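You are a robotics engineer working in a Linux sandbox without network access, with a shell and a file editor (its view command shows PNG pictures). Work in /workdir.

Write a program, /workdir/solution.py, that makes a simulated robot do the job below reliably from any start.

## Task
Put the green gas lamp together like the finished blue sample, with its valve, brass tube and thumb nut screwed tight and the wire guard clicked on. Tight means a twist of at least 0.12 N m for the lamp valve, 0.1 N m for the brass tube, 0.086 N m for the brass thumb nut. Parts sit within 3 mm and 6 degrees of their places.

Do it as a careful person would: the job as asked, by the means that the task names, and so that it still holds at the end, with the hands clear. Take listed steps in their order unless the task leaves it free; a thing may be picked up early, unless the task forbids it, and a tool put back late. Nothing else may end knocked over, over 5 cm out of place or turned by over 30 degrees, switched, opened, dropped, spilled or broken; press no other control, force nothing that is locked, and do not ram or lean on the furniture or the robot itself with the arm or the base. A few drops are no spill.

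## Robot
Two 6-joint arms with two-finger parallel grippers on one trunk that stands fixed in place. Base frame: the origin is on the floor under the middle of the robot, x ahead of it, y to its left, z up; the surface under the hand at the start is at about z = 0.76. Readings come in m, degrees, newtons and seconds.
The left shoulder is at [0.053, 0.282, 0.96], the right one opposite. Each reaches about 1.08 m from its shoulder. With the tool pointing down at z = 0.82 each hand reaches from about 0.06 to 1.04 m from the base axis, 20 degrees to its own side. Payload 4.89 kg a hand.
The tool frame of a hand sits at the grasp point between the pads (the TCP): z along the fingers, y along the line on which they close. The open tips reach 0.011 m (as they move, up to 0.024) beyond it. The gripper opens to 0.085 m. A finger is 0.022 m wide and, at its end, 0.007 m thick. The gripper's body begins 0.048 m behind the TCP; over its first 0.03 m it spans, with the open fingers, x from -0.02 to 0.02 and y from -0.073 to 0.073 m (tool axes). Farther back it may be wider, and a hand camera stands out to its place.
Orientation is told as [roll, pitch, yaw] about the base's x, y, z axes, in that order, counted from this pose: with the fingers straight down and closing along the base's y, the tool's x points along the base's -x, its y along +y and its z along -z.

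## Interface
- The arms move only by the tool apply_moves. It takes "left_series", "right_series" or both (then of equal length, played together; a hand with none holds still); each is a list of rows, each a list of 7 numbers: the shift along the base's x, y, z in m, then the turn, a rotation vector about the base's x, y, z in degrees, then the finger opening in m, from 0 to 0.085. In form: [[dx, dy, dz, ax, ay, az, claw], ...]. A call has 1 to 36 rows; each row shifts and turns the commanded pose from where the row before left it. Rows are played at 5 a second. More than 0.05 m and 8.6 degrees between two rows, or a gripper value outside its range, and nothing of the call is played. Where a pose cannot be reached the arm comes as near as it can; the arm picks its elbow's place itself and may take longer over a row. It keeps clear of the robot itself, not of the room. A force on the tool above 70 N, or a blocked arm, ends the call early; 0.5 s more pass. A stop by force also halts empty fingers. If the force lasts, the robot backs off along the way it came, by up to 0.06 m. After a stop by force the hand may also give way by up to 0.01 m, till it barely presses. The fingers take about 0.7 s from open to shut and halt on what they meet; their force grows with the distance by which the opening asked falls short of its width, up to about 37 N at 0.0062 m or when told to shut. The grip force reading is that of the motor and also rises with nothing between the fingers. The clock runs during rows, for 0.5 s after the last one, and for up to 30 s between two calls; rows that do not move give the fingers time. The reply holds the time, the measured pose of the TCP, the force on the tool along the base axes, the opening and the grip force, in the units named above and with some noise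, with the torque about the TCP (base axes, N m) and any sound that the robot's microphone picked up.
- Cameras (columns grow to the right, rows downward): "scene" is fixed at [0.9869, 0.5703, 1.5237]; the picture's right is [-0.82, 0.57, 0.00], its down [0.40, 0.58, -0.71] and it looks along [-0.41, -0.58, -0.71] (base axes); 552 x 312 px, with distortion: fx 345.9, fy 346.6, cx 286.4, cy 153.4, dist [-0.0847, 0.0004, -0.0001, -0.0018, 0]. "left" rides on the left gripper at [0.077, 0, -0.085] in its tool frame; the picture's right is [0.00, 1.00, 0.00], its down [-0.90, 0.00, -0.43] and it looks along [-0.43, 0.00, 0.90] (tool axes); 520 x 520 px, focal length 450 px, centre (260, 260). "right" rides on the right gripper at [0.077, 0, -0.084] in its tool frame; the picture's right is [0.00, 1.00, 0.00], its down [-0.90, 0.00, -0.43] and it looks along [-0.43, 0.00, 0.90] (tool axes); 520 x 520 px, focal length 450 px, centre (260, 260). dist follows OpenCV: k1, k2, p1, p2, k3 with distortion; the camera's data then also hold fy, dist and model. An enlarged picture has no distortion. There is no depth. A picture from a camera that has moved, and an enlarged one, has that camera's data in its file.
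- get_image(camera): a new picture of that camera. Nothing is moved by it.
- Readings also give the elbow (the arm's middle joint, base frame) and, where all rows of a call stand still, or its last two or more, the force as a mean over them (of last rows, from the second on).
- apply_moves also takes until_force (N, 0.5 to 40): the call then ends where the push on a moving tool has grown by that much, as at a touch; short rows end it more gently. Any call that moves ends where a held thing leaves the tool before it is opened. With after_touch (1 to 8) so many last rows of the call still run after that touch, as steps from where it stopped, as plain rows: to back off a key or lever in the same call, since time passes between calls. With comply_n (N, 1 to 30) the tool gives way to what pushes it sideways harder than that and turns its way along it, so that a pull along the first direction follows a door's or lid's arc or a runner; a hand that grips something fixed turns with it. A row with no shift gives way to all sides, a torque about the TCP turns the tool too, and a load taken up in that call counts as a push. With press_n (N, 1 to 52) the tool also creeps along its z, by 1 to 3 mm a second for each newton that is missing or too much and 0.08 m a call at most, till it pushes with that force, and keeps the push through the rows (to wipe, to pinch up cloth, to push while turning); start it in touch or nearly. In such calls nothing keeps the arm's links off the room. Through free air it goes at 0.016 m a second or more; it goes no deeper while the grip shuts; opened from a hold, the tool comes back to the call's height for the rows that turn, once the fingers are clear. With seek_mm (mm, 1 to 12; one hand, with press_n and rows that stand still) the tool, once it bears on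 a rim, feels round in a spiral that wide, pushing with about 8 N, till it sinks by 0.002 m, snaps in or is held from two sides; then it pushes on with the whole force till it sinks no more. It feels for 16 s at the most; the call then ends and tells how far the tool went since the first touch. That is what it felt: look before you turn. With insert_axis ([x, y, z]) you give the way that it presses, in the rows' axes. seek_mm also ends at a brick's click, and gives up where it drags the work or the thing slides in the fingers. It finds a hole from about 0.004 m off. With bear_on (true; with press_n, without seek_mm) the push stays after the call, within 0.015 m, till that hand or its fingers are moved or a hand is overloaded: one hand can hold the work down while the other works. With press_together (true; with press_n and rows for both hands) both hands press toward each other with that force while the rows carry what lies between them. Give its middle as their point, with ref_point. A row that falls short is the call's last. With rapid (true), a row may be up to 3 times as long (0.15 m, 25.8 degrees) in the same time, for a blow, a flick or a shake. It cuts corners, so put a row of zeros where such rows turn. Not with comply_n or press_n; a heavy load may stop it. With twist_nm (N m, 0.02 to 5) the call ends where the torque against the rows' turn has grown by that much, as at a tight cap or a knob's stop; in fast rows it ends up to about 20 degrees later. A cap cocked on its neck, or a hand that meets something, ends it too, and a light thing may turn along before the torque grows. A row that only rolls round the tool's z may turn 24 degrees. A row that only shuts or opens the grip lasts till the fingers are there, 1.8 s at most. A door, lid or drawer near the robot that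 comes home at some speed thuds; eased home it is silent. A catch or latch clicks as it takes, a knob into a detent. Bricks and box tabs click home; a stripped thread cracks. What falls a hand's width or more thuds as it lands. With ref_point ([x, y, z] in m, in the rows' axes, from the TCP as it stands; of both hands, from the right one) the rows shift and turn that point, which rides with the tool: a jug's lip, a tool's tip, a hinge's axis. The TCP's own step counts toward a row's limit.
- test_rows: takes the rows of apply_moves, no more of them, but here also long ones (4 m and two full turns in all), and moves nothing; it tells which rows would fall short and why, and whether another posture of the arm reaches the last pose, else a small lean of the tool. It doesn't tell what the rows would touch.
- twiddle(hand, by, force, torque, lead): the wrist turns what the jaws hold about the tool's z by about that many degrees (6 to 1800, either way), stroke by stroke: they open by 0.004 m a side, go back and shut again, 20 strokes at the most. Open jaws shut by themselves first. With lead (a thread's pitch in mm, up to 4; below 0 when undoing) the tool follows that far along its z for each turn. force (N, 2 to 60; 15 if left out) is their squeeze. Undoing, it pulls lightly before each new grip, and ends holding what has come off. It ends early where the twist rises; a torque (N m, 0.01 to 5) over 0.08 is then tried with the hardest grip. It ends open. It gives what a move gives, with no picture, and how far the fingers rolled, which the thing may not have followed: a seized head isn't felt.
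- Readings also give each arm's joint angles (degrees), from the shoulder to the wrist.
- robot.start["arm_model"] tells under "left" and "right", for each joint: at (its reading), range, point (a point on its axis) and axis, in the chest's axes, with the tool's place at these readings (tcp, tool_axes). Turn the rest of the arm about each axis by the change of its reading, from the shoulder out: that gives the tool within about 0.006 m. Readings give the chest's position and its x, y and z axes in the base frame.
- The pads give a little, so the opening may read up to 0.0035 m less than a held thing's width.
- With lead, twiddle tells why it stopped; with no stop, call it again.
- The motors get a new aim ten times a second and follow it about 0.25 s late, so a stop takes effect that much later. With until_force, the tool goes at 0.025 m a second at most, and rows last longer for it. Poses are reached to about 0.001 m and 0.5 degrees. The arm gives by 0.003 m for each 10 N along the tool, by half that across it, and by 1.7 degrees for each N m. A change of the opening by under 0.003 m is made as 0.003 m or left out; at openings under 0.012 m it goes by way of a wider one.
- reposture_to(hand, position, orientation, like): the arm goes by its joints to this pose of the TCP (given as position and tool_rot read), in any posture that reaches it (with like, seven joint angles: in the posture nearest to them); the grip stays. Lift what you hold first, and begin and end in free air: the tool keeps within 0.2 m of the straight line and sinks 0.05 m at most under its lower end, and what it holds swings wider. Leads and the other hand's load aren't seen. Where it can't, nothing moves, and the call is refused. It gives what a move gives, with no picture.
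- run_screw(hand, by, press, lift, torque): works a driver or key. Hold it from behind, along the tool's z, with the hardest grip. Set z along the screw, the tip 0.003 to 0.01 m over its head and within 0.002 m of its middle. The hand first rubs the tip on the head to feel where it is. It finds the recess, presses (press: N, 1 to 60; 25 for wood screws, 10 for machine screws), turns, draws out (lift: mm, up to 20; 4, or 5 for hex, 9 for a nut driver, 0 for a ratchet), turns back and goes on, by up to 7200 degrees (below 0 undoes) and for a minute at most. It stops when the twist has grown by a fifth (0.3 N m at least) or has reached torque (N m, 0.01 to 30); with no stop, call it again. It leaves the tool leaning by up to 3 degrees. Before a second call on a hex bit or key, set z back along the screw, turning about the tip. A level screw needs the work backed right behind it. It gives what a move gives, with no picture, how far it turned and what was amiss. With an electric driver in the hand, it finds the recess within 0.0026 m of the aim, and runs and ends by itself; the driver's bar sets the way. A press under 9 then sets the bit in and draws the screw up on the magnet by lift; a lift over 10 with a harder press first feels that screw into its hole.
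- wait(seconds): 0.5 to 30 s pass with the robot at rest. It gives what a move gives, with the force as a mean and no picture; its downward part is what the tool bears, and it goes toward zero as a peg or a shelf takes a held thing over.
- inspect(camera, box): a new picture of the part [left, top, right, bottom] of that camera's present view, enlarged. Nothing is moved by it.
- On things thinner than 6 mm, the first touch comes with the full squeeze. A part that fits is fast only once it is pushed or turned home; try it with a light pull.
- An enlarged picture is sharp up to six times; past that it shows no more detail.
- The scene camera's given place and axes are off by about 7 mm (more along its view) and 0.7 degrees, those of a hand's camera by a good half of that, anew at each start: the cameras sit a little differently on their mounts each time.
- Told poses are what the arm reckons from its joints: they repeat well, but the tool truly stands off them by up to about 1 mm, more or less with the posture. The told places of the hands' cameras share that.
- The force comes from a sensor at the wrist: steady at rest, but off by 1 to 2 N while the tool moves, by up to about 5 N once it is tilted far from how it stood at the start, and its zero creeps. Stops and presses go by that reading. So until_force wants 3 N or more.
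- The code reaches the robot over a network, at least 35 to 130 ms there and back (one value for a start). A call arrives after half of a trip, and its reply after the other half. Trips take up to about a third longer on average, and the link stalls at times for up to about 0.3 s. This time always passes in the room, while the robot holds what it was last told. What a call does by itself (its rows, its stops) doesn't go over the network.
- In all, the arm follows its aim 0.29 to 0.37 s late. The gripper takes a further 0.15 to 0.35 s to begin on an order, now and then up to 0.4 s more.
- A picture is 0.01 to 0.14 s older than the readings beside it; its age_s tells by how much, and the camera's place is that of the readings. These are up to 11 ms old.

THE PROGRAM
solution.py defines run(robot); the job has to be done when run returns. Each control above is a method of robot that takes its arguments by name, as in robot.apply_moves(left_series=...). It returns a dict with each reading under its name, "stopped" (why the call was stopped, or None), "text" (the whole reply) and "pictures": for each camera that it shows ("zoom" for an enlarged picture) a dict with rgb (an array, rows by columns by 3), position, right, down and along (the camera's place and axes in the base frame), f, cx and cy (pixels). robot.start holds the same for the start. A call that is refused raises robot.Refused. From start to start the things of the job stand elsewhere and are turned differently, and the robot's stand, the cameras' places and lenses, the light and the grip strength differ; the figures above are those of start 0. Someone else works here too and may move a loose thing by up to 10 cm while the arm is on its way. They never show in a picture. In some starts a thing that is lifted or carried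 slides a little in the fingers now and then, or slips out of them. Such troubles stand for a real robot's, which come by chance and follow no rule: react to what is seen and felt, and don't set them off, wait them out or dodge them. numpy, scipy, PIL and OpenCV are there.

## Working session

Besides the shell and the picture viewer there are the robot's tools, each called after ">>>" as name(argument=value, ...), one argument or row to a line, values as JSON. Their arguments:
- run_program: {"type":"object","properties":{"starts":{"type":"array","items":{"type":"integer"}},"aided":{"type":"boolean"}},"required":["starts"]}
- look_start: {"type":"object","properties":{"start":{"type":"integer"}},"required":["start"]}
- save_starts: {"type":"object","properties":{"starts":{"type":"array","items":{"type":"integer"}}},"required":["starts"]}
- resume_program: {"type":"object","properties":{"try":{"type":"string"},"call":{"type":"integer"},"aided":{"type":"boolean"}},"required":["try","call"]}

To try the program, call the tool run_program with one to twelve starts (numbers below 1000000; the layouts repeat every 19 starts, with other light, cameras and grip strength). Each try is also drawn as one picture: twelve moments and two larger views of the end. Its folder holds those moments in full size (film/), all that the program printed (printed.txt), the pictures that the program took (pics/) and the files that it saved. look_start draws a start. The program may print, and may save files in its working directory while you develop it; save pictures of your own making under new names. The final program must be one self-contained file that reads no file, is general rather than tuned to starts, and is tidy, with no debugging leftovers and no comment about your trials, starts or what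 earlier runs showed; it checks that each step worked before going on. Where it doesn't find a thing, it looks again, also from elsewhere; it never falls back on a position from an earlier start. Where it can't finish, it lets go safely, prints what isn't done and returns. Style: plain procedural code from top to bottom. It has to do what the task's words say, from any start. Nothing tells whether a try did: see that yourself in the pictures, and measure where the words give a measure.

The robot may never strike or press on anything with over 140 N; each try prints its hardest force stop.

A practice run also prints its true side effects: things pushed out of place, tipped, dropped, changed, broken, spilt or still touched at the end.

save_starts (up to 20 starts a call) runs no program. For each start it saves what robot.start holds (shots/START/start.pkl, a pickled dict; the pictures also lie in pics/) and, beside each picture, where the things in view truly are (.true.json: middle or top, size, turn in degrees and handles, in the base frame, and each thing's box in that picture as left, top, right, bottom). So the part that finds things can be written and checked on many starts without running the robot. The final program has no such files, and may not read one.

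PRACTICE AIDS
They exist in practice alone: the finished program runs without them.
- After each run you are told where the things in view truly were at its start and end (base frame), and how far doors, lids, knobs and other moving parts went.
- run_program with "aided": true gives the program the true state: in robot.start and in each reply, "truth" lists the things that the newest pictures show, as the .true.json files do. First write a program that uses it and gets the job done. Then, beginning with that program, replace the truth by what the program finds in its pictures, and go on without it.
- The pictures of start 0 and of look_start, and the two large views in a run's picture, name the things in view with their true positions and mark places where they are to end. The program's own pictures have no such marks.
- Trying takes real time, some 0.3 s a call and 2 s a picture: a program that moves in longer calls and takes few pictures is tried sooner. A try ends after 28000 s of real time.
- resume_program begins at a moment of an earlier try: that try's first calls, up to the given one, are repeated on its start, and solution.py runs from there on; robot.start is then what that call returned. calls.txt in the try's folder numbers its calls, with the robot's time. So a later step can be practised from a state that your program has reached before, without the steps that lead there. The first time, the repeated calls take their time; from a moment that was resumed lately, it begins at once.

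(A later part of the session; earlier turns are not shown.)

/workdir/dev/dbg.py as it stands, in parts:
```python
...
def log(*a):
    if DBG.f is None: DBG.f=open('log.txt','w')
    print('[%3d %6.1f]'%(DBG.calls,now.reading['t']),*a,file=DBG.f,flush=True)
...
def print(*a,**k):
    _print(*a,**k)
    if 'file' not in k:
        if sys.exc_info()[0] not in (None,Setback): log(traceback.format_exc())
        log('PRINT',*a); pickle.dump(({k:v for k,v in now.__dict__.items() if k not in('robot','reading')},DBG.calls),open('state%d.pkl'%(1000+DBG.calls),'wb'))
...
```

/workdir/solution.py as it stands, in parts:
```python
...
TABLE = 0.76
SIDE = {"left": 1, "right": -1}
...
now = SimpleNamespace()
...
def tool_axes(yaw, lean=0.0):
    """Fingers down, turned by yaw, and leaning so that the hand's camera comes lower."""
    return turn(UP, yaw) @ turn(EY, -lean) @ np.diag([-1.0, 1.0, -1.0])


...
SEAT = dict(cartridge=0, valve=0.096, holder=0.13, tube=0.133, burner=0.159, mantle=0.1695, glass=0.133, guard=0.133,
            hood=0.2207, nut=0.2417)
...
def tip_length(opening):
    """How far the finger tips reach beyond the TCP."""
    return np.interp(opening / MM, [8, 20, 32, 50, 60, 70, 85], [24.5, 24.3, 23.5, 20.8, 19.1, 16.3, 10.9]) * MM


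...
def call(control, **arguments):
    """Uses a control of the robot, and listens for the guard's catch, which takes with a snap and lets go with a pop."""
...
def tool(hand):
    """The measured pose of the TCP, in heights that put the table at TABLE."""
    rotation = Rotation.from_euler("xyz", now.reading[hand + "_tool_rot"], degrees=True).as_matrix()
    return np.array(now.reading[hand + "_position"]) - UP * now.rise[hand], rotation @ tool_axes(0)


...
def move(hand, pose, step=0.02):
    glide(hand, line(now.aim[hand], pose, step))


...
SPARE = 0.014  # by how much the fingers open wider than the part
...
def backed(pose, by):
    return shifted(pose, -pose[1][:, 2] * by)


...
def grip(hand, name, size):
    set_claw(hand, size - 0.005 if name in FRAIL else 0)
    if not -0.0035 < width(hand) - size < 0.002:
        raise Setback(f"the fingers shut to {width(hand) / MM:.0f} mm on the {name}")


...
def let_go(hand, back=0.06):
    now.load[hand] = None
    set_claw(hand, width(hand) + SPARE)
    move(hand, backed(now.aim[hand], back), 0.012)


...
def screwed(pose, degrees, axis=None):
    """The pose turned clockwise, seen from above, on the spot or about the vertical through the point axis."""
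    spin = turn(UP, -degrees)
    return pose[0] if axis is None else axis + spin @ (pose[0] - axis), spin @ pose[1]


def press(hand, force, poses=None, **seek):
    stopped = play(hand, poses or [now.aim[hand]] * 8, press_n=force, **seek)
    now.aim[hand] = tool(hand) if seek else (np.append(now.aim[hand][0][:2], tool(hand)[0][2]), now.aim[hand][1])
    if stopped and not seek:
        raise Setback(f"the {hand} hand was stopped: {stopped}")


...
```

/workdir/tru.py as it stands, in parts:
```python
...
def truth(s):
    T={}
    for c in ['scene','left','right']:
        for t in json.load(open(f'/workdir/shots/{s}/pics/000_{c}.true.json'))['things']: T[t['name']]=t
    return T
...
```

>>> run_program(
  starts=[129,130,131,132,133,134,135,136,137,138,139,140],
)

```text
start 129: the program ran to its end; ended at 1431 s after 533 calls; force stops 0; side effects: none; picture: runs/062_start129/film.png
truly, at the start (base frame, m): green gas cartridge middle [0.82, -0.07, 0.811], turned -62.0 degrees; glass holder middle [0.912, 0.109, 0.767], turned 103.0 degrees; clay burner middle [0.725, -0.214, 0.77], turned -160.0 degrees; gas mantle middle [0.663, -0.125, 0.776], turned 59.0 degrees; lamp glass middle [0.664, 0.089, 0.799], turned -147.0 degrees; green lamp hood middle [0.867, 0.214, 0.771], turned 106.0 degrees; lamp valve middle [0.76, 0.107, 0.774], turned -103.0 degrees; brass tube middle [0.684, -0.034, 0.768], turned -106.0 degrees; wire guard middle [0.728, 0.193, 0.786], turned 177.0 degrees; brass thumb nut middle [0.702, -0.279, 0.766], turned -137.0 degrees; finished blue gas lamp middle [0.86, -0.29, 0.887], turned -90.0 degrees; dial middle [0.92, 0.32, 0.808], turned to 0.0 degrees (shut 0.0, open 355.0); kitchen timer middle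 [0.92, 0.32, 0.777], turned -110.0 degrees
truly, at the end (base frame, m): green gas cartridge middle [0.767, -0.018, 0.811], turned -92.0 degrees; glass holder middle [0.752, -0.018, 0.898], turned 137.0 degrees; clay burner middle [0.752, -0.017, 0.93], turned -143.0 degrees; gas mantle middle [0.752, -0.017, 0.946], turned 61.0 degrees; lamp glass middle [0.751, -0.018, 0.932], turned -77.0 degrees; green lamp hood middle [0.751, -0.018, 0.991], turned 22.0 degrees; lamp valve middle [0.756, -0.022, 0.878], turned 44.0 degrees; brass tube middle [0.752, -0.018, 0.911], turned -26.0 degrees; wire guard middle [0.752, -0.018, 0.95], turned -10.0 degrees; brass thumb nut middle [0.752, -0.018, 1.008], turned 39.0 degrees
truly, parts that move: dial turns from 0 (shut) to 355 (open) degrees: 0 at the start, 0 to 0 on the way, 0 at the end
Setback: the nut turns on without getting tight.
The lamp is put together.

start 130: the program ran to its end; ended at 1422 s after 544 calls; force stops 0; side effects: none; picture: runs/062_start130/film.png
truly, at the start (base frame, m): green gas cartridge middle [0.833, 0.004, 0.811], turned -97.0 degrees; glass holder middle [0.696, -0.073, 0.767], turned 90.0 degrees; clay burner middle [0.785, -0.258, 0.77], turned 140.0 degrees; gas mantle middle [0.73, -0.158, 0.776], turned -114.0 degrees; lamp glass middle [0.694, 0.096, 0.799], turned -115.0 degrees; green lamp hood middle [0.863, 0.205, 0.771], turned -116.0 degrees; lamp valve middle [0.784, -0.127, 0.774], turned 164.0 degrees; brass tube middle [0.742, -0.323, 0.768], turned 17.0 degrees; wire guard middle [0.742, 0.222, 0.786], turned -106.0 degrees; brass thumb nut middle [0.685, -0.195, 0.766], turned 174.0 degrees; finished blue gas lamp middle [0.91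, -0.34, 0.887], turned -90.0 degrees; dial middle [0.97, 0.27, 0.808], turned to 0.0 degrees (shut 0.0, open 355.0); kitchen timer middle [0.97, 0.27, 0.777], turned -110.0 degrees
truly, at the end (base frame, m): green gas cartridge middle [0.775, -0.004, 0.811], turned -101.0 degrees; glass holder middle [0.761, -0.001, 0.898], turned 37.0 degrees; clay burner middle [0.761, -0.001, 0.93], turned 99.0 degrees; gas mantle middle [0.76, -0.001, 0.946], turned 179.0 degrees; lamp glass middle [0.761, -0.001, 0.932], turned 137.0 degrees; green lamp hood middle [0.761, -0.001, 0.991], turned -55.0 degrees; lamp valve middle [0.755, -0.005, 0.878], turned -59.0 degrees; brass tube middle [0.761, -0.001, 0.911], turned -59.0 degrees; wire guard middle [0.761, -0.001, 0.95], turned 119.0 degrees; brass thumb nut middle [0.761, -0.001, 1.008], turned 139.0 degrees
truly, parts that move: dial turns from 0 (shut) to 355 (open) degrees: 0 at the start, 0 to 0 on the way, 0 at the end
Setback: the valve hasn't stayed where it was put.
The lamp is put together.

start 131: the program ran to its end; ended at 1612 s after 594 calls; force stops 0; side effects: none; picture: runs/062_start131/film.png
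truly, at the start (base frame, m): green gas cartridge middle [0.873, -0.02, 0.811], turned -63.0 degrees; glass holder middle [0.654, 0.144, 0.767], turned -3.0 degrees; clay burner middle [0.647, 0.001, 0.77], turned -77.0 degrees; gas mantle middle [0.633, 0.05, 0.776], turned 165.0 degrees; lamp glass middle [0.711, -0.024, 0.799], turned -20.0 degrees; green lamp hood middle [0.776, 0.154, 0.771], turned 179.0 degrees; lamp valve middle [0.723, -0.14, 0.774], turned 33.0 degrees; brass tube middle [0.648, -0.119, 0.768], turned 97.0 degrees; wire guard middle [0.74, 0.297, 0.786], turned -67.0 degrees; brass thumb nut middle [0.669, -0.278, 0.766], turned -99.0 degrees; finished blue gas lamp middle [0.86, -0.24, 0.887], turned -90.0 degrees
truly, at the end (base frame, m): green gas cartridge middle [0.773, 0.007, 0.811], turned -63.0 degrees; glass holder middle [0.76, 0.001, 0.898], turned -30.0 degrees; clay burner middle [0.759, 0.0, 0.93], turned -5.0 degrees; gas mantle middle [0.759, 0.001, 0.946], turned 85.0 degrees; lamp glass middle [0.76, 0.001, 0.932], turned 70.0 degrees; green lamp hood middle [0.759, 0.001, 0.991], turned -106.0 degrees; brass tube middle [0.76, 0.0, 0.911], turned -76.0 degrees; wire guard middle [0.76, 0.001, 0.95], turned -121.0 degrees; brass thumb nut middle [0.76, 0.001, 1.008], turned -118.0 degrees
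truly, parts that move: dial turns from 0 (shut) to 355 (open) degrees: 0 at the start, 0 to 0 on the way, 0 at the end; table spoon drawer slides from 0 (shut) to 160 (open) mm: 0 at the start, 0 to 0 on the way, 0 at the end
Setback: the right camera's pictures of the holder don't agree.
Setback: the valve hasn't stayed where it was put.
Setback: the valve sits askew in the fingers.
The lamp is put together.

start 132: the program ran to its end; ended at 1303 s after 521 calls; force stops 0; side effects: none; picture: runs/062_start132/film.png
truly, at the start (base frame, m): green gas cartridge middle [0.927, -0.166, 0.811], turned -95.0 degrees; glass holder middle [0.866, 0.2, 0.767], turned 13.0 degrees; clay burner middle [0.838, -0.389, 0.77], turned 109.0 degrees; gas mantle middle [0.716, -0.291, 0.776], turned 51.0 degrees; lamp glass middle [0.728, -0.01, 0.799], turned -98.0 degrees; green lamp hood middle [0.951, 0.067, 0.771], turned 37.0 degrees; lamp valve middle [0.8, -0.213, 0.774], turned -111.0 degrees; brass tube middle [0.769, -0.098, 0.768], turned 54.0 degrees; wire guard middle [0.84, 0.008, 0.786], turned -8.0 degrees; brass thumb nut middle [0.777, -0.332, 0.766], turned 30.0 degrees
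truly, at the end (base frame, m): green gas cartridge middle [0.774, 0.0, 0.811], turned -98.0 degrees; glass holder middle [0.76, 0.001, 0.898], turned 35.0 degrees; clay burner middle [0.76, 0.002, 0.93], turned 83.0 degrees; gas mantle middle [0.76, 0.002, 0.946], turned -60.0 degrees; lamp glass middle [0.76, 0.001, 0.932], turned -24.0 degrees; green lamp hood middle [0.76, 0.001, 0.991], turned 112.0 degrees; lamp valve middle [0.756, -0.003, 0.878], turned -38.0 degrees; brass tube middle [0.76, 0.002, 0.911], turned 50.0 degrees; wire guard middle [0.76, 0.001, 0.95], turned 150.0 degrees; brass thumb nut middle [0.76, 0.001, 1.008], turned 8.0 degrees
truly, parts that move: dial turns from 0 (shut) to 355 (open) degrees: 0 at the start, 0 to 0 on the way, 0 at the end
The lamp is put together.

start 133: the program ran to its end; ended at 1324 s after 500 calls; force stops 0; side effects: none; picture: runs/062_start133/film.png
truly, at the start (base frame, m): green gas cartridge middle [0.842, 0.012, 0.811], turned 178.0 degrees; glass holder middle [0.653, 0.234, 0.767], turned -90.0 degrees; clay burner middle [0.632, -0.292, 0.77], turned -97.0 degrees; gas mantle middle [0.704, -0.155, 0.776], turned -31.0 degrees; lamp glass middle [0.764, 0.315, 0.799], turned -119.0 degrees; green lamp hood middle [0.665, -0.021, 0.771], turned -115.0 degrees; lamp valve middle [0.748, -0.246, 0.774], turned -83.0 degrees; brass tube middle [0.679, -0.218, 0.768], turned 172.0 degrees; wire guard middle [0.677, 0.117, 0.786], turned 82.0 degrees; brass thumb nut middle [0.751, -0.129, 0.766], turned 2.0 degrees; finished blue gas lamp middle [0.86, -0.19, 0.887], turned -90.0 degrees; dial middle [0.92, 0.42, 0.808], turned to 0.0 degrees (shut 0.0, open 355.0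)
truly, at the end (base frame, m): green gas cartridge middle [0.747, 0.008, 0.811], turned 175.0 degrees; glass holder middle [0.749, 0.022, 0.898], turned -118.0 degrees; clay burner middle [0.749, 0.023, 0.93], turned -138.0 degrees; gas mantle middle [0.749, 0.023, 0.946], turned -97.0 degrees; lamp glass middle [0.749, 0.022, 0.932], turned -70.0 degrees; green lamp hood middle [0.749, 0.022, 0.991], turned 142.0 degrees; lamp valve middle [0.745, 0.017, 0.878], turned -39.0 degrees; brass tube middle [0.749, 0.022, 0.911], turned -47.0 degrees; wire guard middle [0.749, 0.022, 0.95], turned -121.0 degrees; brass thumb nut middle [0.749, 0.022, 1.008], turned -4.0 degrees
truly, parts that move: dial turns from 0 (shut) to 355 (open) degrees: 0 at the start, 0 to 0 on the way, 0 at the end
Setback: the hood doesn't show where it was.
The lamp is put together.

start 134: the program ran to its end; ended at 1493 s after 559 calls; force stops 0; side effects: none; picture: runs/062_start134/film.png
truly, at the start (base frame, m): green gas cartridge middle [0.927, -0.041, 0.811], turned 11.0 degrees; glass holder middle [0.95, 0.222, 0.767], turned 66.0 degrees; clay burner middle [0.742, -0.208, 0.77], turned 72.0 degrees; gas mantle middle [0.737, -0.055, 0.776], turned -141.0 degrees; lamp glass middle [0.77, 0.211, 0.799], turned -23.0 degrees; green lamp hood middle [0.774, 0.088, 0.771], turned -176.0 degrees; lamp valve middle [0.78, -0.283, 0.774], turned 59.0 degrees; brass tube middle [0.715, 0.007, 0.768], turned 132.0 degrees; wire guard middle [0.746, 0.327, 0.786], turned 138.0 degrees; brass thumb nut middle [0.655, 0.021, 0.766], turned -6.0 degrees
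truly, at the end (base frame, m): green gas cartridge middle [0.728, -0.037, 0.811], turned 10.0 degrees; glass holder middle [0.731, -0.052, 0.898], turned 92.0 degrees; clay burner middle [0.73, -0.052, 0.93], turned 84.0 degrees; gas mantle middle [0.731, -0.052, 0.946], turned -174.0 degrees; lamp glass middle [0.731, -0.052, 0.932], turned 71.0 degrees; green lamp hood middle [0.73, -0.052, 0.991], turned -109.0 degrees; lamp valve middle [0.732, -0.046, 0.878], turned 164.0 degrees; brass tube middle [0.73, -0.052, 0.911], turned 169.0 degrees; wire guard middle [0.731, -0.052, 0.95], turned -100.0 degrees; brass thumb nut middle [0.731, -0.052, 1.008], turned -165.0 degrees
truly, parts that move: dial turns from 0 (shut) to 355 (open) degrees: 0 at the start, 0 to 0 on the way, 0 at the end; table candle drawer slides from 0 (shut) to 160 (open) mm: 0 at the start, 0 to 0 on the way, 0 at the end
Setback: the tube has slipped out of the fingers.
Setback: the guard has slipped out of the fingers.
The lamp is put together.

start 135: the program ran to its end; ended at 1346 s after 500 calls; force stops 0; side effects: none; picture: runs/062_start135/film.png
truly, at the start (base frame, m): green gas cartridge middle [0.87, -0.021, 0.811], turned -98.0 degrees; glass holder middle [0.708, 0.082, 0.767], turned 38.0 degrees; clay burner middle [0.773, -0.367, 0.77], turned -55.0 degrees; gas mantle middle [0.944, -0.142, 0.776], turned 34.0 degrees; lamp glass middle [0.688, 0.224, 0.799], turned 80.0 degrees; green lamp hood middle [0.867, 0.151, 0.771], turned -69.0 degrees; lamp valve middle [0.739, -0.07, 0.774], turned -27.0 degrees; brass tube middle [0.73, -0.296, 0.768], turned -161.0 degrees; wire guard middle [0.848, 0.302, 0.786], turned 63.0 degrees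; brass thumb nut middle [0.675, -0.108, 0.766], turned 170.0 degrees; finished blue gas lamp middle [0.91, -0.29, 0.887], turned -90.0 degrees
truly, at the end (base frame, m): green gas cartridge middle [0.775, -0.001, 0.811], turned -100.0 degrees; glass holder middle [0.76, 0.002, 0.898], turned 31.0 degrees; clay burner middle [0.761, 0.001, 0.93], turned -96.0 degrees; gas mantle middle [0.761, 0.001, 0.946], turned -32.0 degrees; lamp glass middle [0.76, 0.002, 0.932], turned 139.0 degrees; green lamp hood middle [0.761, 0.001, 0.991], turned 5.0 degrees; lamp valve middle [0.754, -0.001, 0.878], turned -67.0 degrees; brass tube middle [0.76, 0.001, 0.911], turned -48.0 degrees; wire guard middle [0.76, 0.002, 0.95], turned 150.0 degrees; brass thumb nut middle [0.76, 0.002, 1.008], turned 121.0 degrees
truly, parts that move: dial turns from 0 (shut) to 355 (open) degrees: 0 at the start, 0 to 0 on the way, 0 at the end
The lamp is put together.

start 136: the program ran to its end; ended at 1193 s after 475 calls; force stops 0; side effects: none; picture: runs/062_start136/film.png
truly, at the start (base frame, m): green gas cartridge middle [0.792, -0.06, 0.811], turned 159.0 degrees; glass holder middle [0.67, 0.163, 0.767], turned -29.0 degrees; clay burner middle [0.755, -0.237, 0.77], turned 39.0 degrees; gas mantle middle [0.637, -0.162, 0.776], turned 150.0 degrees; lamp glass middle [0.765, 0.173, 0.799], turned 0.0 degrees; green lamp hood middle [0.895, 0.137, 0.771], turned -110.0 degrees; lamp valve middle [0.694, -0.397, 0.774], turned -97.0 degrees; brass tube middle [0.661, -0.262, 0.768], turned 119.0 degrees; wire guard middle [0.755, 0.291, 0.786], turned -119.0 degrees; brass thumb nut middle [0.624, -0.084, 0.766], turned 153.0 degrees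; finished blue gas lamp middle [0.86, -0.29, 0.887], turned -90.0 degrees
truly, at the end (base frame, m): green gas cartridge middle [0.745, -0.034, 0.811], turned 154.0 degrees; glass holder middle [0.752, -0.021, 0.898], turned 5.0 degrees; clay burner middle [0.752, -0.021, 0.93], turned 74.0 degrees; gas mantle middle [0.752, -0.021, 0.946], turned 154.0 degrees; lamp glass middle [0.753, -0.021, 0.932], turned 74.0 degrees; green lamp hood middle [0.752, -0.022, 0.991], turned -36.0 degrees; lamp valve middle [0.749, -0.027, 0.878], turned -30.0 degrees; brass tube middle [0.752, -0.021, 0.911], turned -31.0 degrees; wire guard middle [0.752, -0.021, 0.95], turned 119.0 degrees; brass thumb nut middle [0.752, -0.021, 1.008], turned 109.0 degrees
truly, parts that move: dial turns from 0 (shut) to 355 (open) degrees: 0 at the start, 0 to 0 on the way, 0 at the end
The lamp is put together.

start 137: the program ran to its end; ended at 1420 s after 523 calls; force stops 0; side effects: none; picture: runs/062_start137/film.png
truly, at the start (base frame, m): green gas cartridge middle [0.848, -0.075, 0.811], turned 101.0 degrees; glass holder middle [0.659, 0.084, 0.767], turned 94.0 degrees; clay burner middle [0.693, -0.16, 0.77], turned 87.0 degrees; gas mantle middle [0.74, -0.314, 0.776], turned -141.0 degrees; lamp glass middle [0.702, 0.268, 0.799], turned 66.0 degrees; green lamp hood middle [0.814, 0.12, 0.771], turned -19.0 degrees; lamp valve middle [0.691, -0.248, 0.774], turned 45.0 degrees; brass tube middle [0.679, -0.332, 0.768], turned -101.0 degrees; wire guard middle [0.816, 0.257, 0.786], turned -38.0 degrees; brass thumb nut middle [0.676, -0.408, 0.766], turned -43.0 degrees; finished blue gas lamp middle [0.86, -0.29, 0.887], turned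 -90.0 degrees; pepper mill middle [1.02, -0.25, 0.85], turned 90.0 degrees; dial middle [0.92, 0.32, 0.808], turned to 0.0 degrees (shut 0.0, open 355.0)
truly, at the end (base frame, m): green gas cartridge middle [0.735, -0.02, 0.811], turned 96.0 degrees; glass holder middle [0.75, -0.019, 0.898], turned 127.0 degrees; clay burner middle [0.75, -0.019, 0.93], turned 86.0 degrees; gas mantle middle [0.75, -0.019, 0.946], turned -118.0 degrees; lamp glass middle [0.75, -0.019, 0.932], turned 125.0 degrees; green lamp hood middle [0.75, -0.019, 0.991], turned -108.0 degrees; lamp valve middle [0.747, -0.024, 0.878], turned -29.0 degrees; brass tube middle [0.75, -0.019, 0.911], turned -59.0 degrees; wire guard middle [0.75, -0.019, 0.95], turned -151.0 degrees; brass thumb nut middle [0.75, -0.019, 1.008], turned -54.0 degrees
truly, parts that move: dial turns from 0 (shut) to 355 (open) degrees: 0 at the start, 0 to 0 on the way, 0 at the end
Setback: the glass has slipped out of the fingers.
Setback: the hood has slipped out of the fingers.
The lamp is put together.

start 138: the program ran to its end; ended at 1375 s after 513 calls; force stops 0; side effects: none; picture: runs/062_start138/film.png
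truly, at the start (base frame, m): green gas cartridge middle [0.755, -0.02, 0.811], turned -90.0 degrees; glass holder middle [0.647, 0.115, 0.767], turned -92.0 degrees; clay burner middle [0.628, -0.325, 0.77], turned 167.0 degrees; gas mantle middle [0.627, -0.092, 0.776], turned 33.0 degrees; lamp glass middle [0.719, 0.254, 0.799], turned 81.0 degrees; green lamp hood middle [0.75, 0.149, 0.771], turned 1.0 degrees; lamp valve middle [0.631, 0.023, 0.774], turned 64.0 degrees; brass tube middle [0.757, -0.164, 0.768], turned 51.0 degrees; wire guard middle [0.873, 0.192, 0.786], turned 67.0 degrees; brass thumb nut middle [0.718, -0.24, 0.766], turned -71.0 degrees; finished blue gas lamp middle [0.86, -0.29, 0.887], turned -90.0 degrees
truly, at the end (base frame, m): green gas cartridge middle [0.755, -0.02, 0.811], turned -90.0 degrees; glass holder middle [0.74, -0.019, 0.898], turned -106.0 degrees; clay burner middle [0.74, -0.02, 0.93], turned -173.0 degrees; gas mantle middle [0.74, -0.02, 0.946], turned 38.0 degrees; lamp glass middle [0.741, -0.019, 0.932], turned 131.0 degrees; green lamp hood middle [0.741, -0.019, 0.991], turned 71.0 degrees; lamp valve middle [0.746, -0.017, 0.878], turned 115.0 degrees; brass tube middle [0.74, -0.02, 0.911], turned -2.0 degrees; wire guard middle [0.74, -0.019, 0.95], turned 165.0 degrees; brass thumb nut middle [0.74, -0.019, 1.008], turned -108.0 degrees
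truly, parts that move: dial turns from 0 (shut) to 355 (open) degrees: 0 at the start, 0 to 0 on the way, 0 at the end
Setback: the right camera's pictures of the holder don't agree.
The lamp is put together.

start 139: the program ran to its end; ended at 1271 s after 492 calls; force stops 0; side effects: none; picture: runs/062_start139/film.png
truly, at the start (base frame, m): green gas cartridge middle [0.868, -0.043, 0.811], turned -18.0 degrees; glass holder middle [0.689, 0.109, 0.767], turned 41.0 degrees; clay burner middle [0.806, -0.249, 0.77], turned 43.0 degrees; gas mantle middle [0.679, -0.04, 0.776], turned 135.0 degrees; lamp glass middle [0.676, 0.235, 0.799], turned 170.0 degrees; green lamp hood middle [0.914, 0.131, 0.771], turned -174.0 degrees; lamp valve middle [0.773, -0.187, 0.774], turned -63.0 degrees; brass tube middle [0.871, -0.187, 0.768], turned -48.0 degrees; wire guard middle [0.781, 0.266, 0.786], turned 138.0 degrees; brass thumb nut middle [0.7, -0.138, 0.766], turned 179.0 degrees; finished blue gas lamp middle [0.91, -0.34, 0.887], turned -90.0 degrees
truly, at the end (base frame, m): green gas cartridge middle [0.756, -0.006, 0.811], turned -19.0 degrees; glass holder middle [0.751, -0.02, 0.898], turned 82.0 degrees; clay burner middle [0.751, -0.02, 0.93], turned 85.0 degrees; gas mantle middle [0.751, -0.02, 0.946], turned 118.0 degrees; lamp glass middle [0.751, -0.021, 0.932], turned -131.0 degrees; green lamp hood middle [0.751, -0.02, 0.991], turned -99.0 degrees; brass tube middle [0.751, -0.021, 0.911], turned -43.0 degrees; wire guard middle [0.751, -0.02, 0.95], turned 120.0 degrees; brass thumb nut middle [0.751, -0.02, 1.008], turned 134.0 degrees
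truly, parts that move: dial turns from 0 (shut) to 355 (open) degrees: 0 at the start, 0 to 0 on the way, 0 at the end; table spoon drawer slides from 0 (shut) to 160 (open) mm: 0 at the start, 0 to 0 on the way, 0 at the end
The lamp is put together.

start 140: the program ran to its end; ended at 1219 s after 463 calls; force stops 0; side effects: none; picture: runs/062_start140/film.png
truly, at the start (base frame, m): green gas cartridge middle [0.835, -0.058, 0.811], turned -108.0 degrees; glass holder middle [0.676, 0.138, 0.767], turned -83.0 degrees; clay burner middle [0.752, -0.278, 0.77], turned 150.0 degrees; gas mantle middle [0.627, -0.355, 0.776], turned -125.0 degrees; lamp glass middle [0.665, 0.274, 0.799], turned 54.0 degrees; green lamp hood middle [0.831, 0.124, 0.771], turned 89.0 degrees; lamp valve middle [0.654, 0.03, 0.774], turned 64.0 degrees; brass tube middle [0.668, -0.079, 0.768], turned -5.0 degrees; wire guard middle [0.778, 0.273, 0.786], turned -118.0 degrees; brass thumb nut middle [0.647, -0.13, 0.766], turned -69.0 degrees
truly, at the end (base frame, m): green gas cartridge middle [0.774, -0.006, 0.811], turned -109.0 degrees; glass holder middle [0.76, 0.0, 0.898], turned -46.0 degrees; clay burner middle [0.76, 0.0, 0.93], turned 110.0 degrees; gas mantle middle [0.76, 0.0, 0.946], turned -175.0 degrees; lamp glass middle [0.759, 0.0, 0.932], turned 113.0 degrees; green lamp hood middle [0.759, 0.0, 0.991], turned 172.0 degrees; lamp valve middle [0.756, -0.006, 0.878], turned -36.0 degrees; brass tube middle [0.76, -0.001, 0.911], turned -22.0 degrees; wire guard middle [0.76, 0.0, 0.95], turned -121.0 degrees; brass thumb nut middle [0.76, 0.0, 1.008], turned -103.0 degrees
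truly, parts that move: dial turns from 0 (shut) to 355 (open) degrees: 0 at the start, 0 to 0 on the way, 0 at the end
The lamp is put together.
```

```bash
cd /workdir; cat exp/undo.py; ls runs/062_start129; tail -130 runs/062_start129/calls.txt | awk '{printf "%s:%s%s ",$1,$2,substr($4,1,1)}'; ls runs/062_start129/pics | tail -24
```

```text
_tighten2=tighten
def tighten(name):
    _tighten2(name)
    if name!='nut' and DBG.calls%2: return
    size, tips = TOP_GRIPS[name][0] * MM, OVER_KNOB if name == "valve" else TOP_GRIPS[name][1] * MM
    hand=reach_round(name,tips); z=np.mean([call('wait',seconds=1)[hand+'_torque'][2] for _ in range(3)]); grip(hand,name,size); out=[]
    def yaws():
        now.robot.get_image(camera=hand); return '/'.join('%d'%DBG.truth[n]['yaw'] for n in ('cartridge','valve','holder','tube','nut') if n in now.built)
    y0=yaws()
    for k in range(12):
        press(hand,3,[screwed(now.aim[hand],-2)]*3); out.append('%.2f'%(z-now.reading[hand+'_torque'][2]))
    log('UNDO',name,' '.join(out),'yaws',y0,yaws()); press(hand,1,[now.aim[hand]]*4); let_go(hand,0.05)
    _tighten2(name)
calls.txt
film
film.png
pics
printed.txt
solution.py
404:1025.8i 405:1027.4a 406:1029.7a 407:1038.8a 408:1039.0i 409:1039.2i 410:1042.3a 411:1044.1a 412:1047.2a 413:1048.8a 414:1050.0a 415:1052.2a 416:1052.2i 417:1056.6a 418:1056.7i 419:1059.0a 420:1062.0a 421:1062.9a 422:1065.8a 423:1067.1a 424:1068.6a 425:1080.9a 426:1083.1a 427:1086.2a 428:1087.5a 429:1089.0a 430:1096.9a 431:1098.6a 432:1101.7a 433:1103.0a 434:1104.5a 435:1112.4a 436:1114.0a 437:1117.2a 438:1118.6a 439:1119.8a 440:1132.6a 441:1133.9a 442:1137.1a 443:1138.4a 444:1139.7a 445:1148.0a 446:1149.3a 447:1152.4a 448:1153.7a 449:1155.2a 450:1163.9a 451:1165.2a 452:1168.3a 453:1169.6a 454:1171.1a 455:1177.2a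 456:1178.9a 457:1180.6a 458:1182.3a 459:1184.0a 460:1185.8a 461:1187.2a 462:1188.5a 463:1190.7a 464:1192.0a 465:1193.3a 466:1201.2a 467:1209.1a 468:1215.2a 469:1216.5a 470:1219.6a 471:1220.9a 472:1222.4a 473:1232.7a 474:1240.6a 475:1247.9a 476:1249.2a 477:1252.3a 478:1253.6a 479:1255.1a 480:1263.2a 481:1274.7a 482:1282.0a 483:1283.3a 484:1285.2a 485:1286.9a 486:1291.0a 487:1291.1g 488:1294.5a 489:1294.6g 490:1298.5a 491:1300.2a 492:1304.5a 493:1304.6g 494:1308.0a 495:1308.1g 496:1332.2a 497:1336.1a 498:1336.2i 499:1338.6a 500:1341.3a 501:1342.8a 502:1345.1a 503:1347.5a 504:1349.8a 505:1351.3a 506:1352.8a 507:1354.8a 508:1355.0i 509:1357.9a 510:1358.0i 511:1360.3a 512:1363.2a 513:1364.2a 514:1365.7a 515:1367.0a 516:1368.5a 517:1378.0a 518:1385.9a 519:1391.8a 520:1393.5a 521:1395.2a 522:1396.9a 523:1398.6a 524:1400.1a 525:1402.2a 526:1404.4a 527:1404.5i 528:1409.8a 529:1409.9i 530:1414.0a 531:1414.1i 532:1426.3a 533:1431.4a 464_zoom.json
464_zoom.png
466_zoom.json
466_zoom.png
539_right.json
539_right.png
541_right.json
541_right.png
545_left.json
545_left.png
547_left.json
547_left.png
550_zoom.json
550_zoom.png
561_zoom.json
561_zoom.png
563_zoom.json
563_zoom.png
580_zoom.json
580_zoom.png
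582_zoom.json
582_zoom.png
585_zoom.json
585_zoom.png
```

View /workdir/runs/062_start129/film.png

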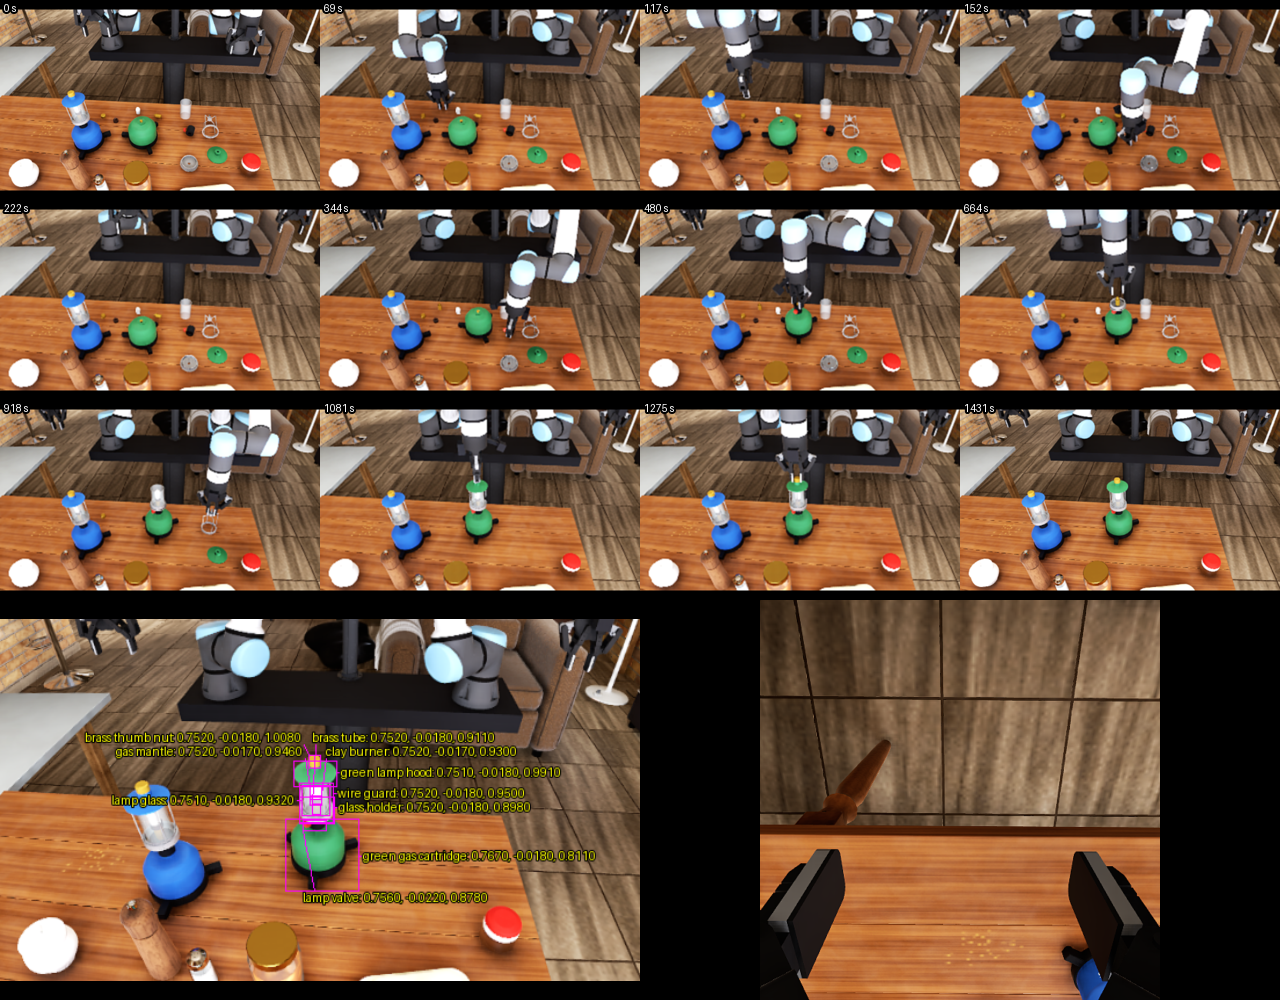

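```bash
cd /workdir && cat > exp/end_undo.py <<'E'

def run(robot):
    r=robot.wait(seconds=0.5); truth={t['name']:t for t in robot.get_image(camera='scene')['truth']}
    now.robot, now.reading, now.chance, now.setbacks = robot, r, np.random.default_rng(0), 0
    now.rise, now.load, now.parked = dict.fromkeys(SIDE, 0.0), dict.fromkeys(SIDE), dict.fromkeys(SIDE, True)
    now.aim, now.claw = {h: tool(h) for h in SIDE}, dict.fromkeys(SIDE, 0.085)
    c=np.array(truth['brass thumb nut']['centre']); now.clutter=[(c[0],c[1],0.06,1.02)]; now.things={}; now.table=(0.3,1.2,-0.8,0.8)
    def yaws():
        for cam in ('scene',hand): truth.update({t['name']:t for t in robot.get_image(camera=cam)['truth']})
        return ' '.join('%s %d'%(n.split()[-1],truth[n]['yaw']) for n in ('green gas cartridge','lamp valve','glass holder','brass tube','wire guard','brass thumb nut') if n in truth)
    hand='left'; size=0.0217; at=(np.array([c[0],c[1],TABLE+SEAT['nut']+0.0025+tip_length(size)]),tool_axes(0))
    move(hand,(np.append(now.aim[hand][0][:2],1.11),tool_axes(0))); now.claw[hand]=size+SPARE
    move(hand,backed(at,0.06)); move(hand,at,0.005)
    z=np.mean([call('wait',seconds=1)[hand+'_torque'][2] for _ in range(4)]); grip(hand,'nut',size); print('before:',yaws()); out=[]
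    for k in range(12):
        press(hand,3,[screwed(now.aim[hand],-2)]*3); out.append('%.2f'%(z-now.reading[hand+'_torque'][2]))
    print('undo torque',' '.join(out)); print('after:',yaws()); press(hand,1,[now.aim[hand]]*4); let_go(hand,0.06)
E
cat /tmp/solution_062.py exp/end_undo.py > solution.py
python3 - <<'E'
import glob,re
for d in sorted(glob.glob('/workdir/runs/05[79]_start*')):
    L=[dict((a,float(b)) for a,b in re.findall(r'(\w+) (-?\d+\.\d)',l.split('->')[1])) for l in open(d+'/log.txt') if 'tighten ->' in l]
    if len(L)<3: continue
    w=lambda x:(x+180)%360-180
    v,t,e=L[0],L[1],L[-1]
    print(d[-12:],'valve vs cartridge since its tightening %+d'%w((e['valve']-e['cartridge'])-(v['valve']-v['cartridge'])),' tube vs valve %+d'%w((e['tube']-e['valve'])-(t['tube']-t['valve'])))
E
```

```text
057_start101 valve vs cartridge since its tightening -4  tube vs valve -1
057_start103 valve vs cartridge since its tightening -6  tube vs valve -1
057_start104 valve vs cartridge since its tightening -6  tube vs valve +0
057_start105 valve vs cartridge since its tightening -5  tube vs valve -1
057_start106 valve vs cartridge since its tightening -8  tube vs valve +0
057_start109 valve vs cartridge since its tightening -4  tube vs valve -2
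057_start110 valve vs cartridge since its tightening -6  tube vs valve +0
057_start111 valve vs cartridge since its tightening -6  tube vs valve +0
057_start112 valve vs cartridge since its tightening -5  tube vs valve -1
059_start102 valve vs cartridge since its tightening -7  tube vs valve +0
059_start115 valve vs cartridge since its tightening -5  tube vs valve +0
059_start118 valve vs cartridge since its tightening -8  tube vs valve +0
059_start119 valve vs cartridge since its tightening -6  tube vs valve -1
059_start121 valve vs cartridge since its tightening -6  tube vs valve +1
059_start122 valve vs cartridge since its tightening +0  tube vs valve +0
059_start123 valve vs cartridge since its tightening -5  tube vs valve +0
059_start124 valve vs cartridge since its tightening -6  tube vs valve +0
059_start125 valve vs cartridge since its tightening +0  tube vs valve -1
059_start126 valve vs cartridge since its tightening -5  tube vs valve +0
059_start127 valve vs cartridge since its tightening -8  tube vs valve +0
059_start128 valve vs cartridge since its tightening -6  tube vs valve +0
```

>>> resume_program(
  try="062_start129",
  call=533,
  aided=true,
)

```text
start 129: the program ran to its end; ended at 1474 s after 29 calls; force stops 0; side effects: none; picture: runs/063_start129/film.png
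truly, at the start (base frame, m): green gas cartridge middle [0.82, -0.07, 0.811], turned -62.0 degrees; glass holder middle [0.912, 0.109, 0.767], turned 103.0 degrees; clay burner middle [0.725, -0.214, 0.77], turned -160.0 degrees; gas mantle middle [0.663, -0.125, 0.776], turned 59.0 degrees; lamp glass middle [0.664, 0.089, 0.799], turned -147.0 degrees; green lamp hood middle [0.867, 0.214, 0.771], turned 106.0 degrees; lamp valve middle [0.76, 0.107, 0.774], turned -103.0 degrees; brass tube middle [0.684, -0.034, 0.768], turned -106.0 degrees; wire guard middle [0.728, 0.193, 0.786], turned 177.0 degrees; brass thumb nut middle [0.702, -0.279, 0.766], turned -137.0 degrees; finished blue gas lamp middle [0.86, -0.29, 0.887], turned -90.0 degrees; dial middle [0.92, 0.32, 0.808], turned to 0.0 degrees (shut 0.0, open 355.0); kitchen timer middle [0.92, 0.32, 0.777], turned -110.0 degrees
truly, at the end (base frame, m): green gas cartridge middle [0.766, -0.018, 0.811], turned -92.0 degrees; glass holder middle [0.751, -0.017, 0.898], turned 139.0 degrees; clay burner middle [0.751, -0.017, 0.93], turned -142.0 degrees; gas mantle middle [0.752, -0.017, 0.946], turned 62.0 degrees; lamp glass middle [0.751, -0.018, 0.932], turned -76.0 degrees; green lamp hood middle [0.751, -0.017, 0.991], turned 24.0 degrees; lamp valve middle [0.756, -0.022, 0.878], turned 45.0 degrees; brass tube middle [0.751, -0.017, 0.911], turned -25.0 degrees; wire guard middle [0.751, -0.017, 0.95], turned -8.0 degrees; brass thumb nut middle [0.751, -0.017, 1.008], turned 55.0 degrees; marmalade jar middle [1.03, -0.05, 0.822], turned -90.0 degrees; finished blue gas lamp middle [0.86, -0.29, 0.887], turned -90.0 degrees; pepper mill middle [1.02, -0.25, 0.85], turned 90.0 degrees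; salt shaker middle [1.04, -0.17, 0.804], turned 90.0 degrees
truly, parts that move: dial turns from 0 (shut) to 355 (open) degrees: 0 at the start, 0 to 0 on the way, 0 at the end
before: cartridge -92 valve 44 holder 137 tube -26 guard -10 nut 39
undo torque 0.13 0.13 0.09 0.14 0.14 0.17 0.13 0.10 0.09 0.05 0.06 0.05
after: cartridge -92 valve 45 holder 139 tube -25 guard -8 nut 55
```

```bash
cd /workdir && cp /tmp/solution_062.py solution.py && md5sum solution.py; grep -B14 -m1 "sits askew" runs/058_start114/log.txt | grep -v "feel\|apply" | cut -c1-250; grep -c "hasn't stayed\|sits askew" runs/0{48,54,56,57,59}_start*/printed.txt | grep -v ":0"
python3 - <<'E'
import glob
for s in (130,131):
    d='/workdir/runs/062_start%d'%s; C=[c.split() for c in open(d+'/calls.txt')]; Z=sorted(glob.glob(d+'/pics/*_zoom.png')); k=0; out=[]
    for c in C:
        if c[3]=='inspect': out.append('%s:%s'%(c[0],Z[k][-12:-9])); k+=1
        elif c[3]=='get_image': out.append('G')
    print(s,' '.join(out[:110]))
E
```

```text
cdb814c17a72476ecd8305b782b1e9d0  solution.py
[145  412.6]    o033 shows_at valve True [ 0.7684 -0.237   0.7756] d [ 0.   0.1 -0.4] [-0. -1. -0.] m 0.79 0.78 0.57 0.40 cpu 0.3 true [0.748, -0.246, 0.774] tilt 90
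[147  417.5]   pick -> True w 45.2
[147  417.5]   set_down [ 0.675 -0.485  0.76 ] tilt 0 head -150
[149  423.9]   o034 check_hold valve True m [0.74 0.74 0.74 0.74 0.74] moved [0.1 0.2 0. ] rot [-0.3 -0.6 -0.1] held [-14.7   6.9  21.7] fit [ 0.6751 -0.4846  0.7949] true [0.669, -0.488, 0.816] tilt 1
[154  433.6]    o035 shows_at neck True [ 0.6752 -0.4844  0.7605] d [0.3 0.5 0.5] [ 0.  0. -0.] m 0.80 0.80 0.81 0.79 cpu 0.2 
[154  433.6]   pick right valve [ 0.675 -0.485  0.76 ] tilt 0 head -150 lean 0
[158  443.3]    o036 measure valve  [ 0.6749 -0.4842  0.76  ] d [-0.1  0.8  0. ] [-0.  0.  0.] m 0.70 0.56 0.57 0.54 0.70 0.55 0.57 0.54  cpu 3.6 true [0.67, -0.488, 0.781] tilt 0
[161  451.9]    o037 shows_at neck True [ 0.6749 -0.4847  0.7602] d [-0.2 -0.5  0.1] [ 0. -0.  0.] m 0.82 0.81 0.49 0.45 cpu 0.2 
[163  456.0]   pick -> True w 31.6
[166  470.0]    o038 measure nipple  [0.7496 0.0198 0.7597] d [-0.6  0.4 -0.3] [-0. -0. -0.] m 0.89 0.23 0.29 cpu 0.2 
[167  470.0]   o039 check_hold valve True m [0.3  0.72 0.72 0.72 0.72] moved [-1.4  0.2  4.3] rot [ 0.1 -3.8  3.2] held [-1.   0.2 37.7] fit [0.7937 0.0554 0.8739] true [0.789, 0.049, 0.895] tilt 4
[167  470.0] PRINT Setback: the valve sits askew in the fingers.
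runs/048_start77/printed.txt:1
runs/054_start81/printed.txt:1
runs/054_start82/printed.txt:1
runs/054_start87/printed.txt:1
runs/056_start93/printed.txt:1
runs/057_start111/printed.txt:1
runs/057_start112/printed.txt:1
130 G G G G 20:027 23:031 25:034 27:036 30:040 33:044 36:047 39:051 41:054 44:058 55:072 58:076 60:079 62:081 65:085 68:088 71:092 74:095 76:097 79:101 G G G G 92:117 95:120 100:126 105:132 109:136 112:140 117:146 122:151 126:156 129:159 136:166 141:172 144:175 149:181 154:187 G G G G 171:206 174:209 178:214 183:219 187:223 190:226 195:232 196:233 203:240 205:243 247:288 251:292 254:295 258:299 259:300 264:306 268:310 271:313 275:317 280:323 282:325 285:328 290:333 295:339 298:342 301:345 305:349 306:350 313:358 315:360 349:396 353:400 356:403 360:407 361:408 366:413 369:417 372:420 376:424 377:425 382:430 386:434 389:437 393:441 394:442 400:449 405:454 408:457 413:462 418:467 421:471 424:474 428:478 429:479 435:485 437:487 449:500 453:504 456:507 460:511 461:512 466:517 471:522
131 G G G G 20:027 23:031 25:034 27:036 30:040 33:044 36:047 39:051 41:054 44:058 G G G G 65:085 68:089 70:091 72:093 75:097 78:100 81:104 84:107 86:109 89:113 100:126 103:129 105:131 107:133 110:137 113:140 116:143 119:147 121:149 124:152 G G G G 138:168 141:171 145:176 150:181 154:185 157:189 164:196 168:201 171:204 175:208 180:214 G G G G 197:232 200:235 204:239 209:245 213:249 216:252 221:258 222:259 226:263 231:268 G G G G 244:283 249:288 252:291 257:297 258:298 265:305 267:307 298:340 303:345 306:348 310:353 311:354 316:359 321:364 324:367 328:372 333:377 336:380 339:383 343:387 344:388 351:396 353:398 396:442 401:448 404:451 408:455 409:456 412:459 417:464 422:470 425:473 429:477 430:478 435:483 440:488 443:491 447:496 448:497
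```

```bash
cd /workdir && md5sum solution.py /tmp/solution_062.py && wc -l solution.py && python3 -c "import ast;ast.parse(open('solution.py').read());print('parses')" && grep -nE "open\(|truth|pickle|imwrite|\.save\(|import " solution.py | head -30; ls runs | tail -5; ls -d runs/06[23]* 2>/dev/null
```

```text
cdb814c17a72476ecd8305b782b1e9d0  solution.py
cdb814c17a72476ecd8305b782b1e9d0  /tmp/solution_062.py
1979 solution.py
parses
8:from itertools import product
9:from types import SimpleNamespace
11:import cv2
12:import numpy as np
13:from scipy.optimize import least_squares
14:from scipy.spatial.transform import Rotation
062_start137
062_start138
062_start139
062_start140
063_start129
runs/062_start129
runs/062_start130
runs/062_start131
runs/062_start132
runs/062_start133
runs/062_start134
runs/062_start135
runs/062_start136
runs/062_start137
runs/062_start138
runs/062_start139
runs/062_start140
runs/063_start129
```

```bash
cd /workdir && for d in $(ls -d runs/062* 2>/dev/null); do if [ -f $d/printed.txt ]; then echo "== $d"; cat $d/printed.txt | tail -12; else for f in $(find $d -name printed.txt | sort); do echo "== $f"; tail -12 $f; done; fi; done
```

```text
== runs/062_start129
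Setback: the nut turns on without getting tight.
The lamp is put together.
== runs/062_start130
Setback: the valve hasn't stayed where it was put.
The lamp is put together.
== runs/062_start131
Setback: the right camera's pictures of the holder don't agree.
Setback: the valve hasn't stayed where it was put.
Setback: the valve sits askew in the fingers.
The lamp is put together.
== runs/062_start132
The lamp is put together.
== runs/062_start133
Setback: the hood doesn't show where it was.
The lamp is put together.
== runs/062_start134
Setback: the tube has slipped out of the fingers.
Setback: the guard has slipped out of the fingers.
The lamp is put together.
== runs/062_start135
The lamp is put together.
== runs/062_start136
The lamp is put together.
== runs/062_start137
Setback: the glass has slipped out of the fingers.
Setback: the hood has slipped out of the fingers.
The lamp is put together.
== runs/062_start138
Setback: the right camera's pictures of the holder don't agree.
The lamp is put together.
== runs/062_start139
The lamp is put together.
== runs/062_start140
The lamp is put together.
```

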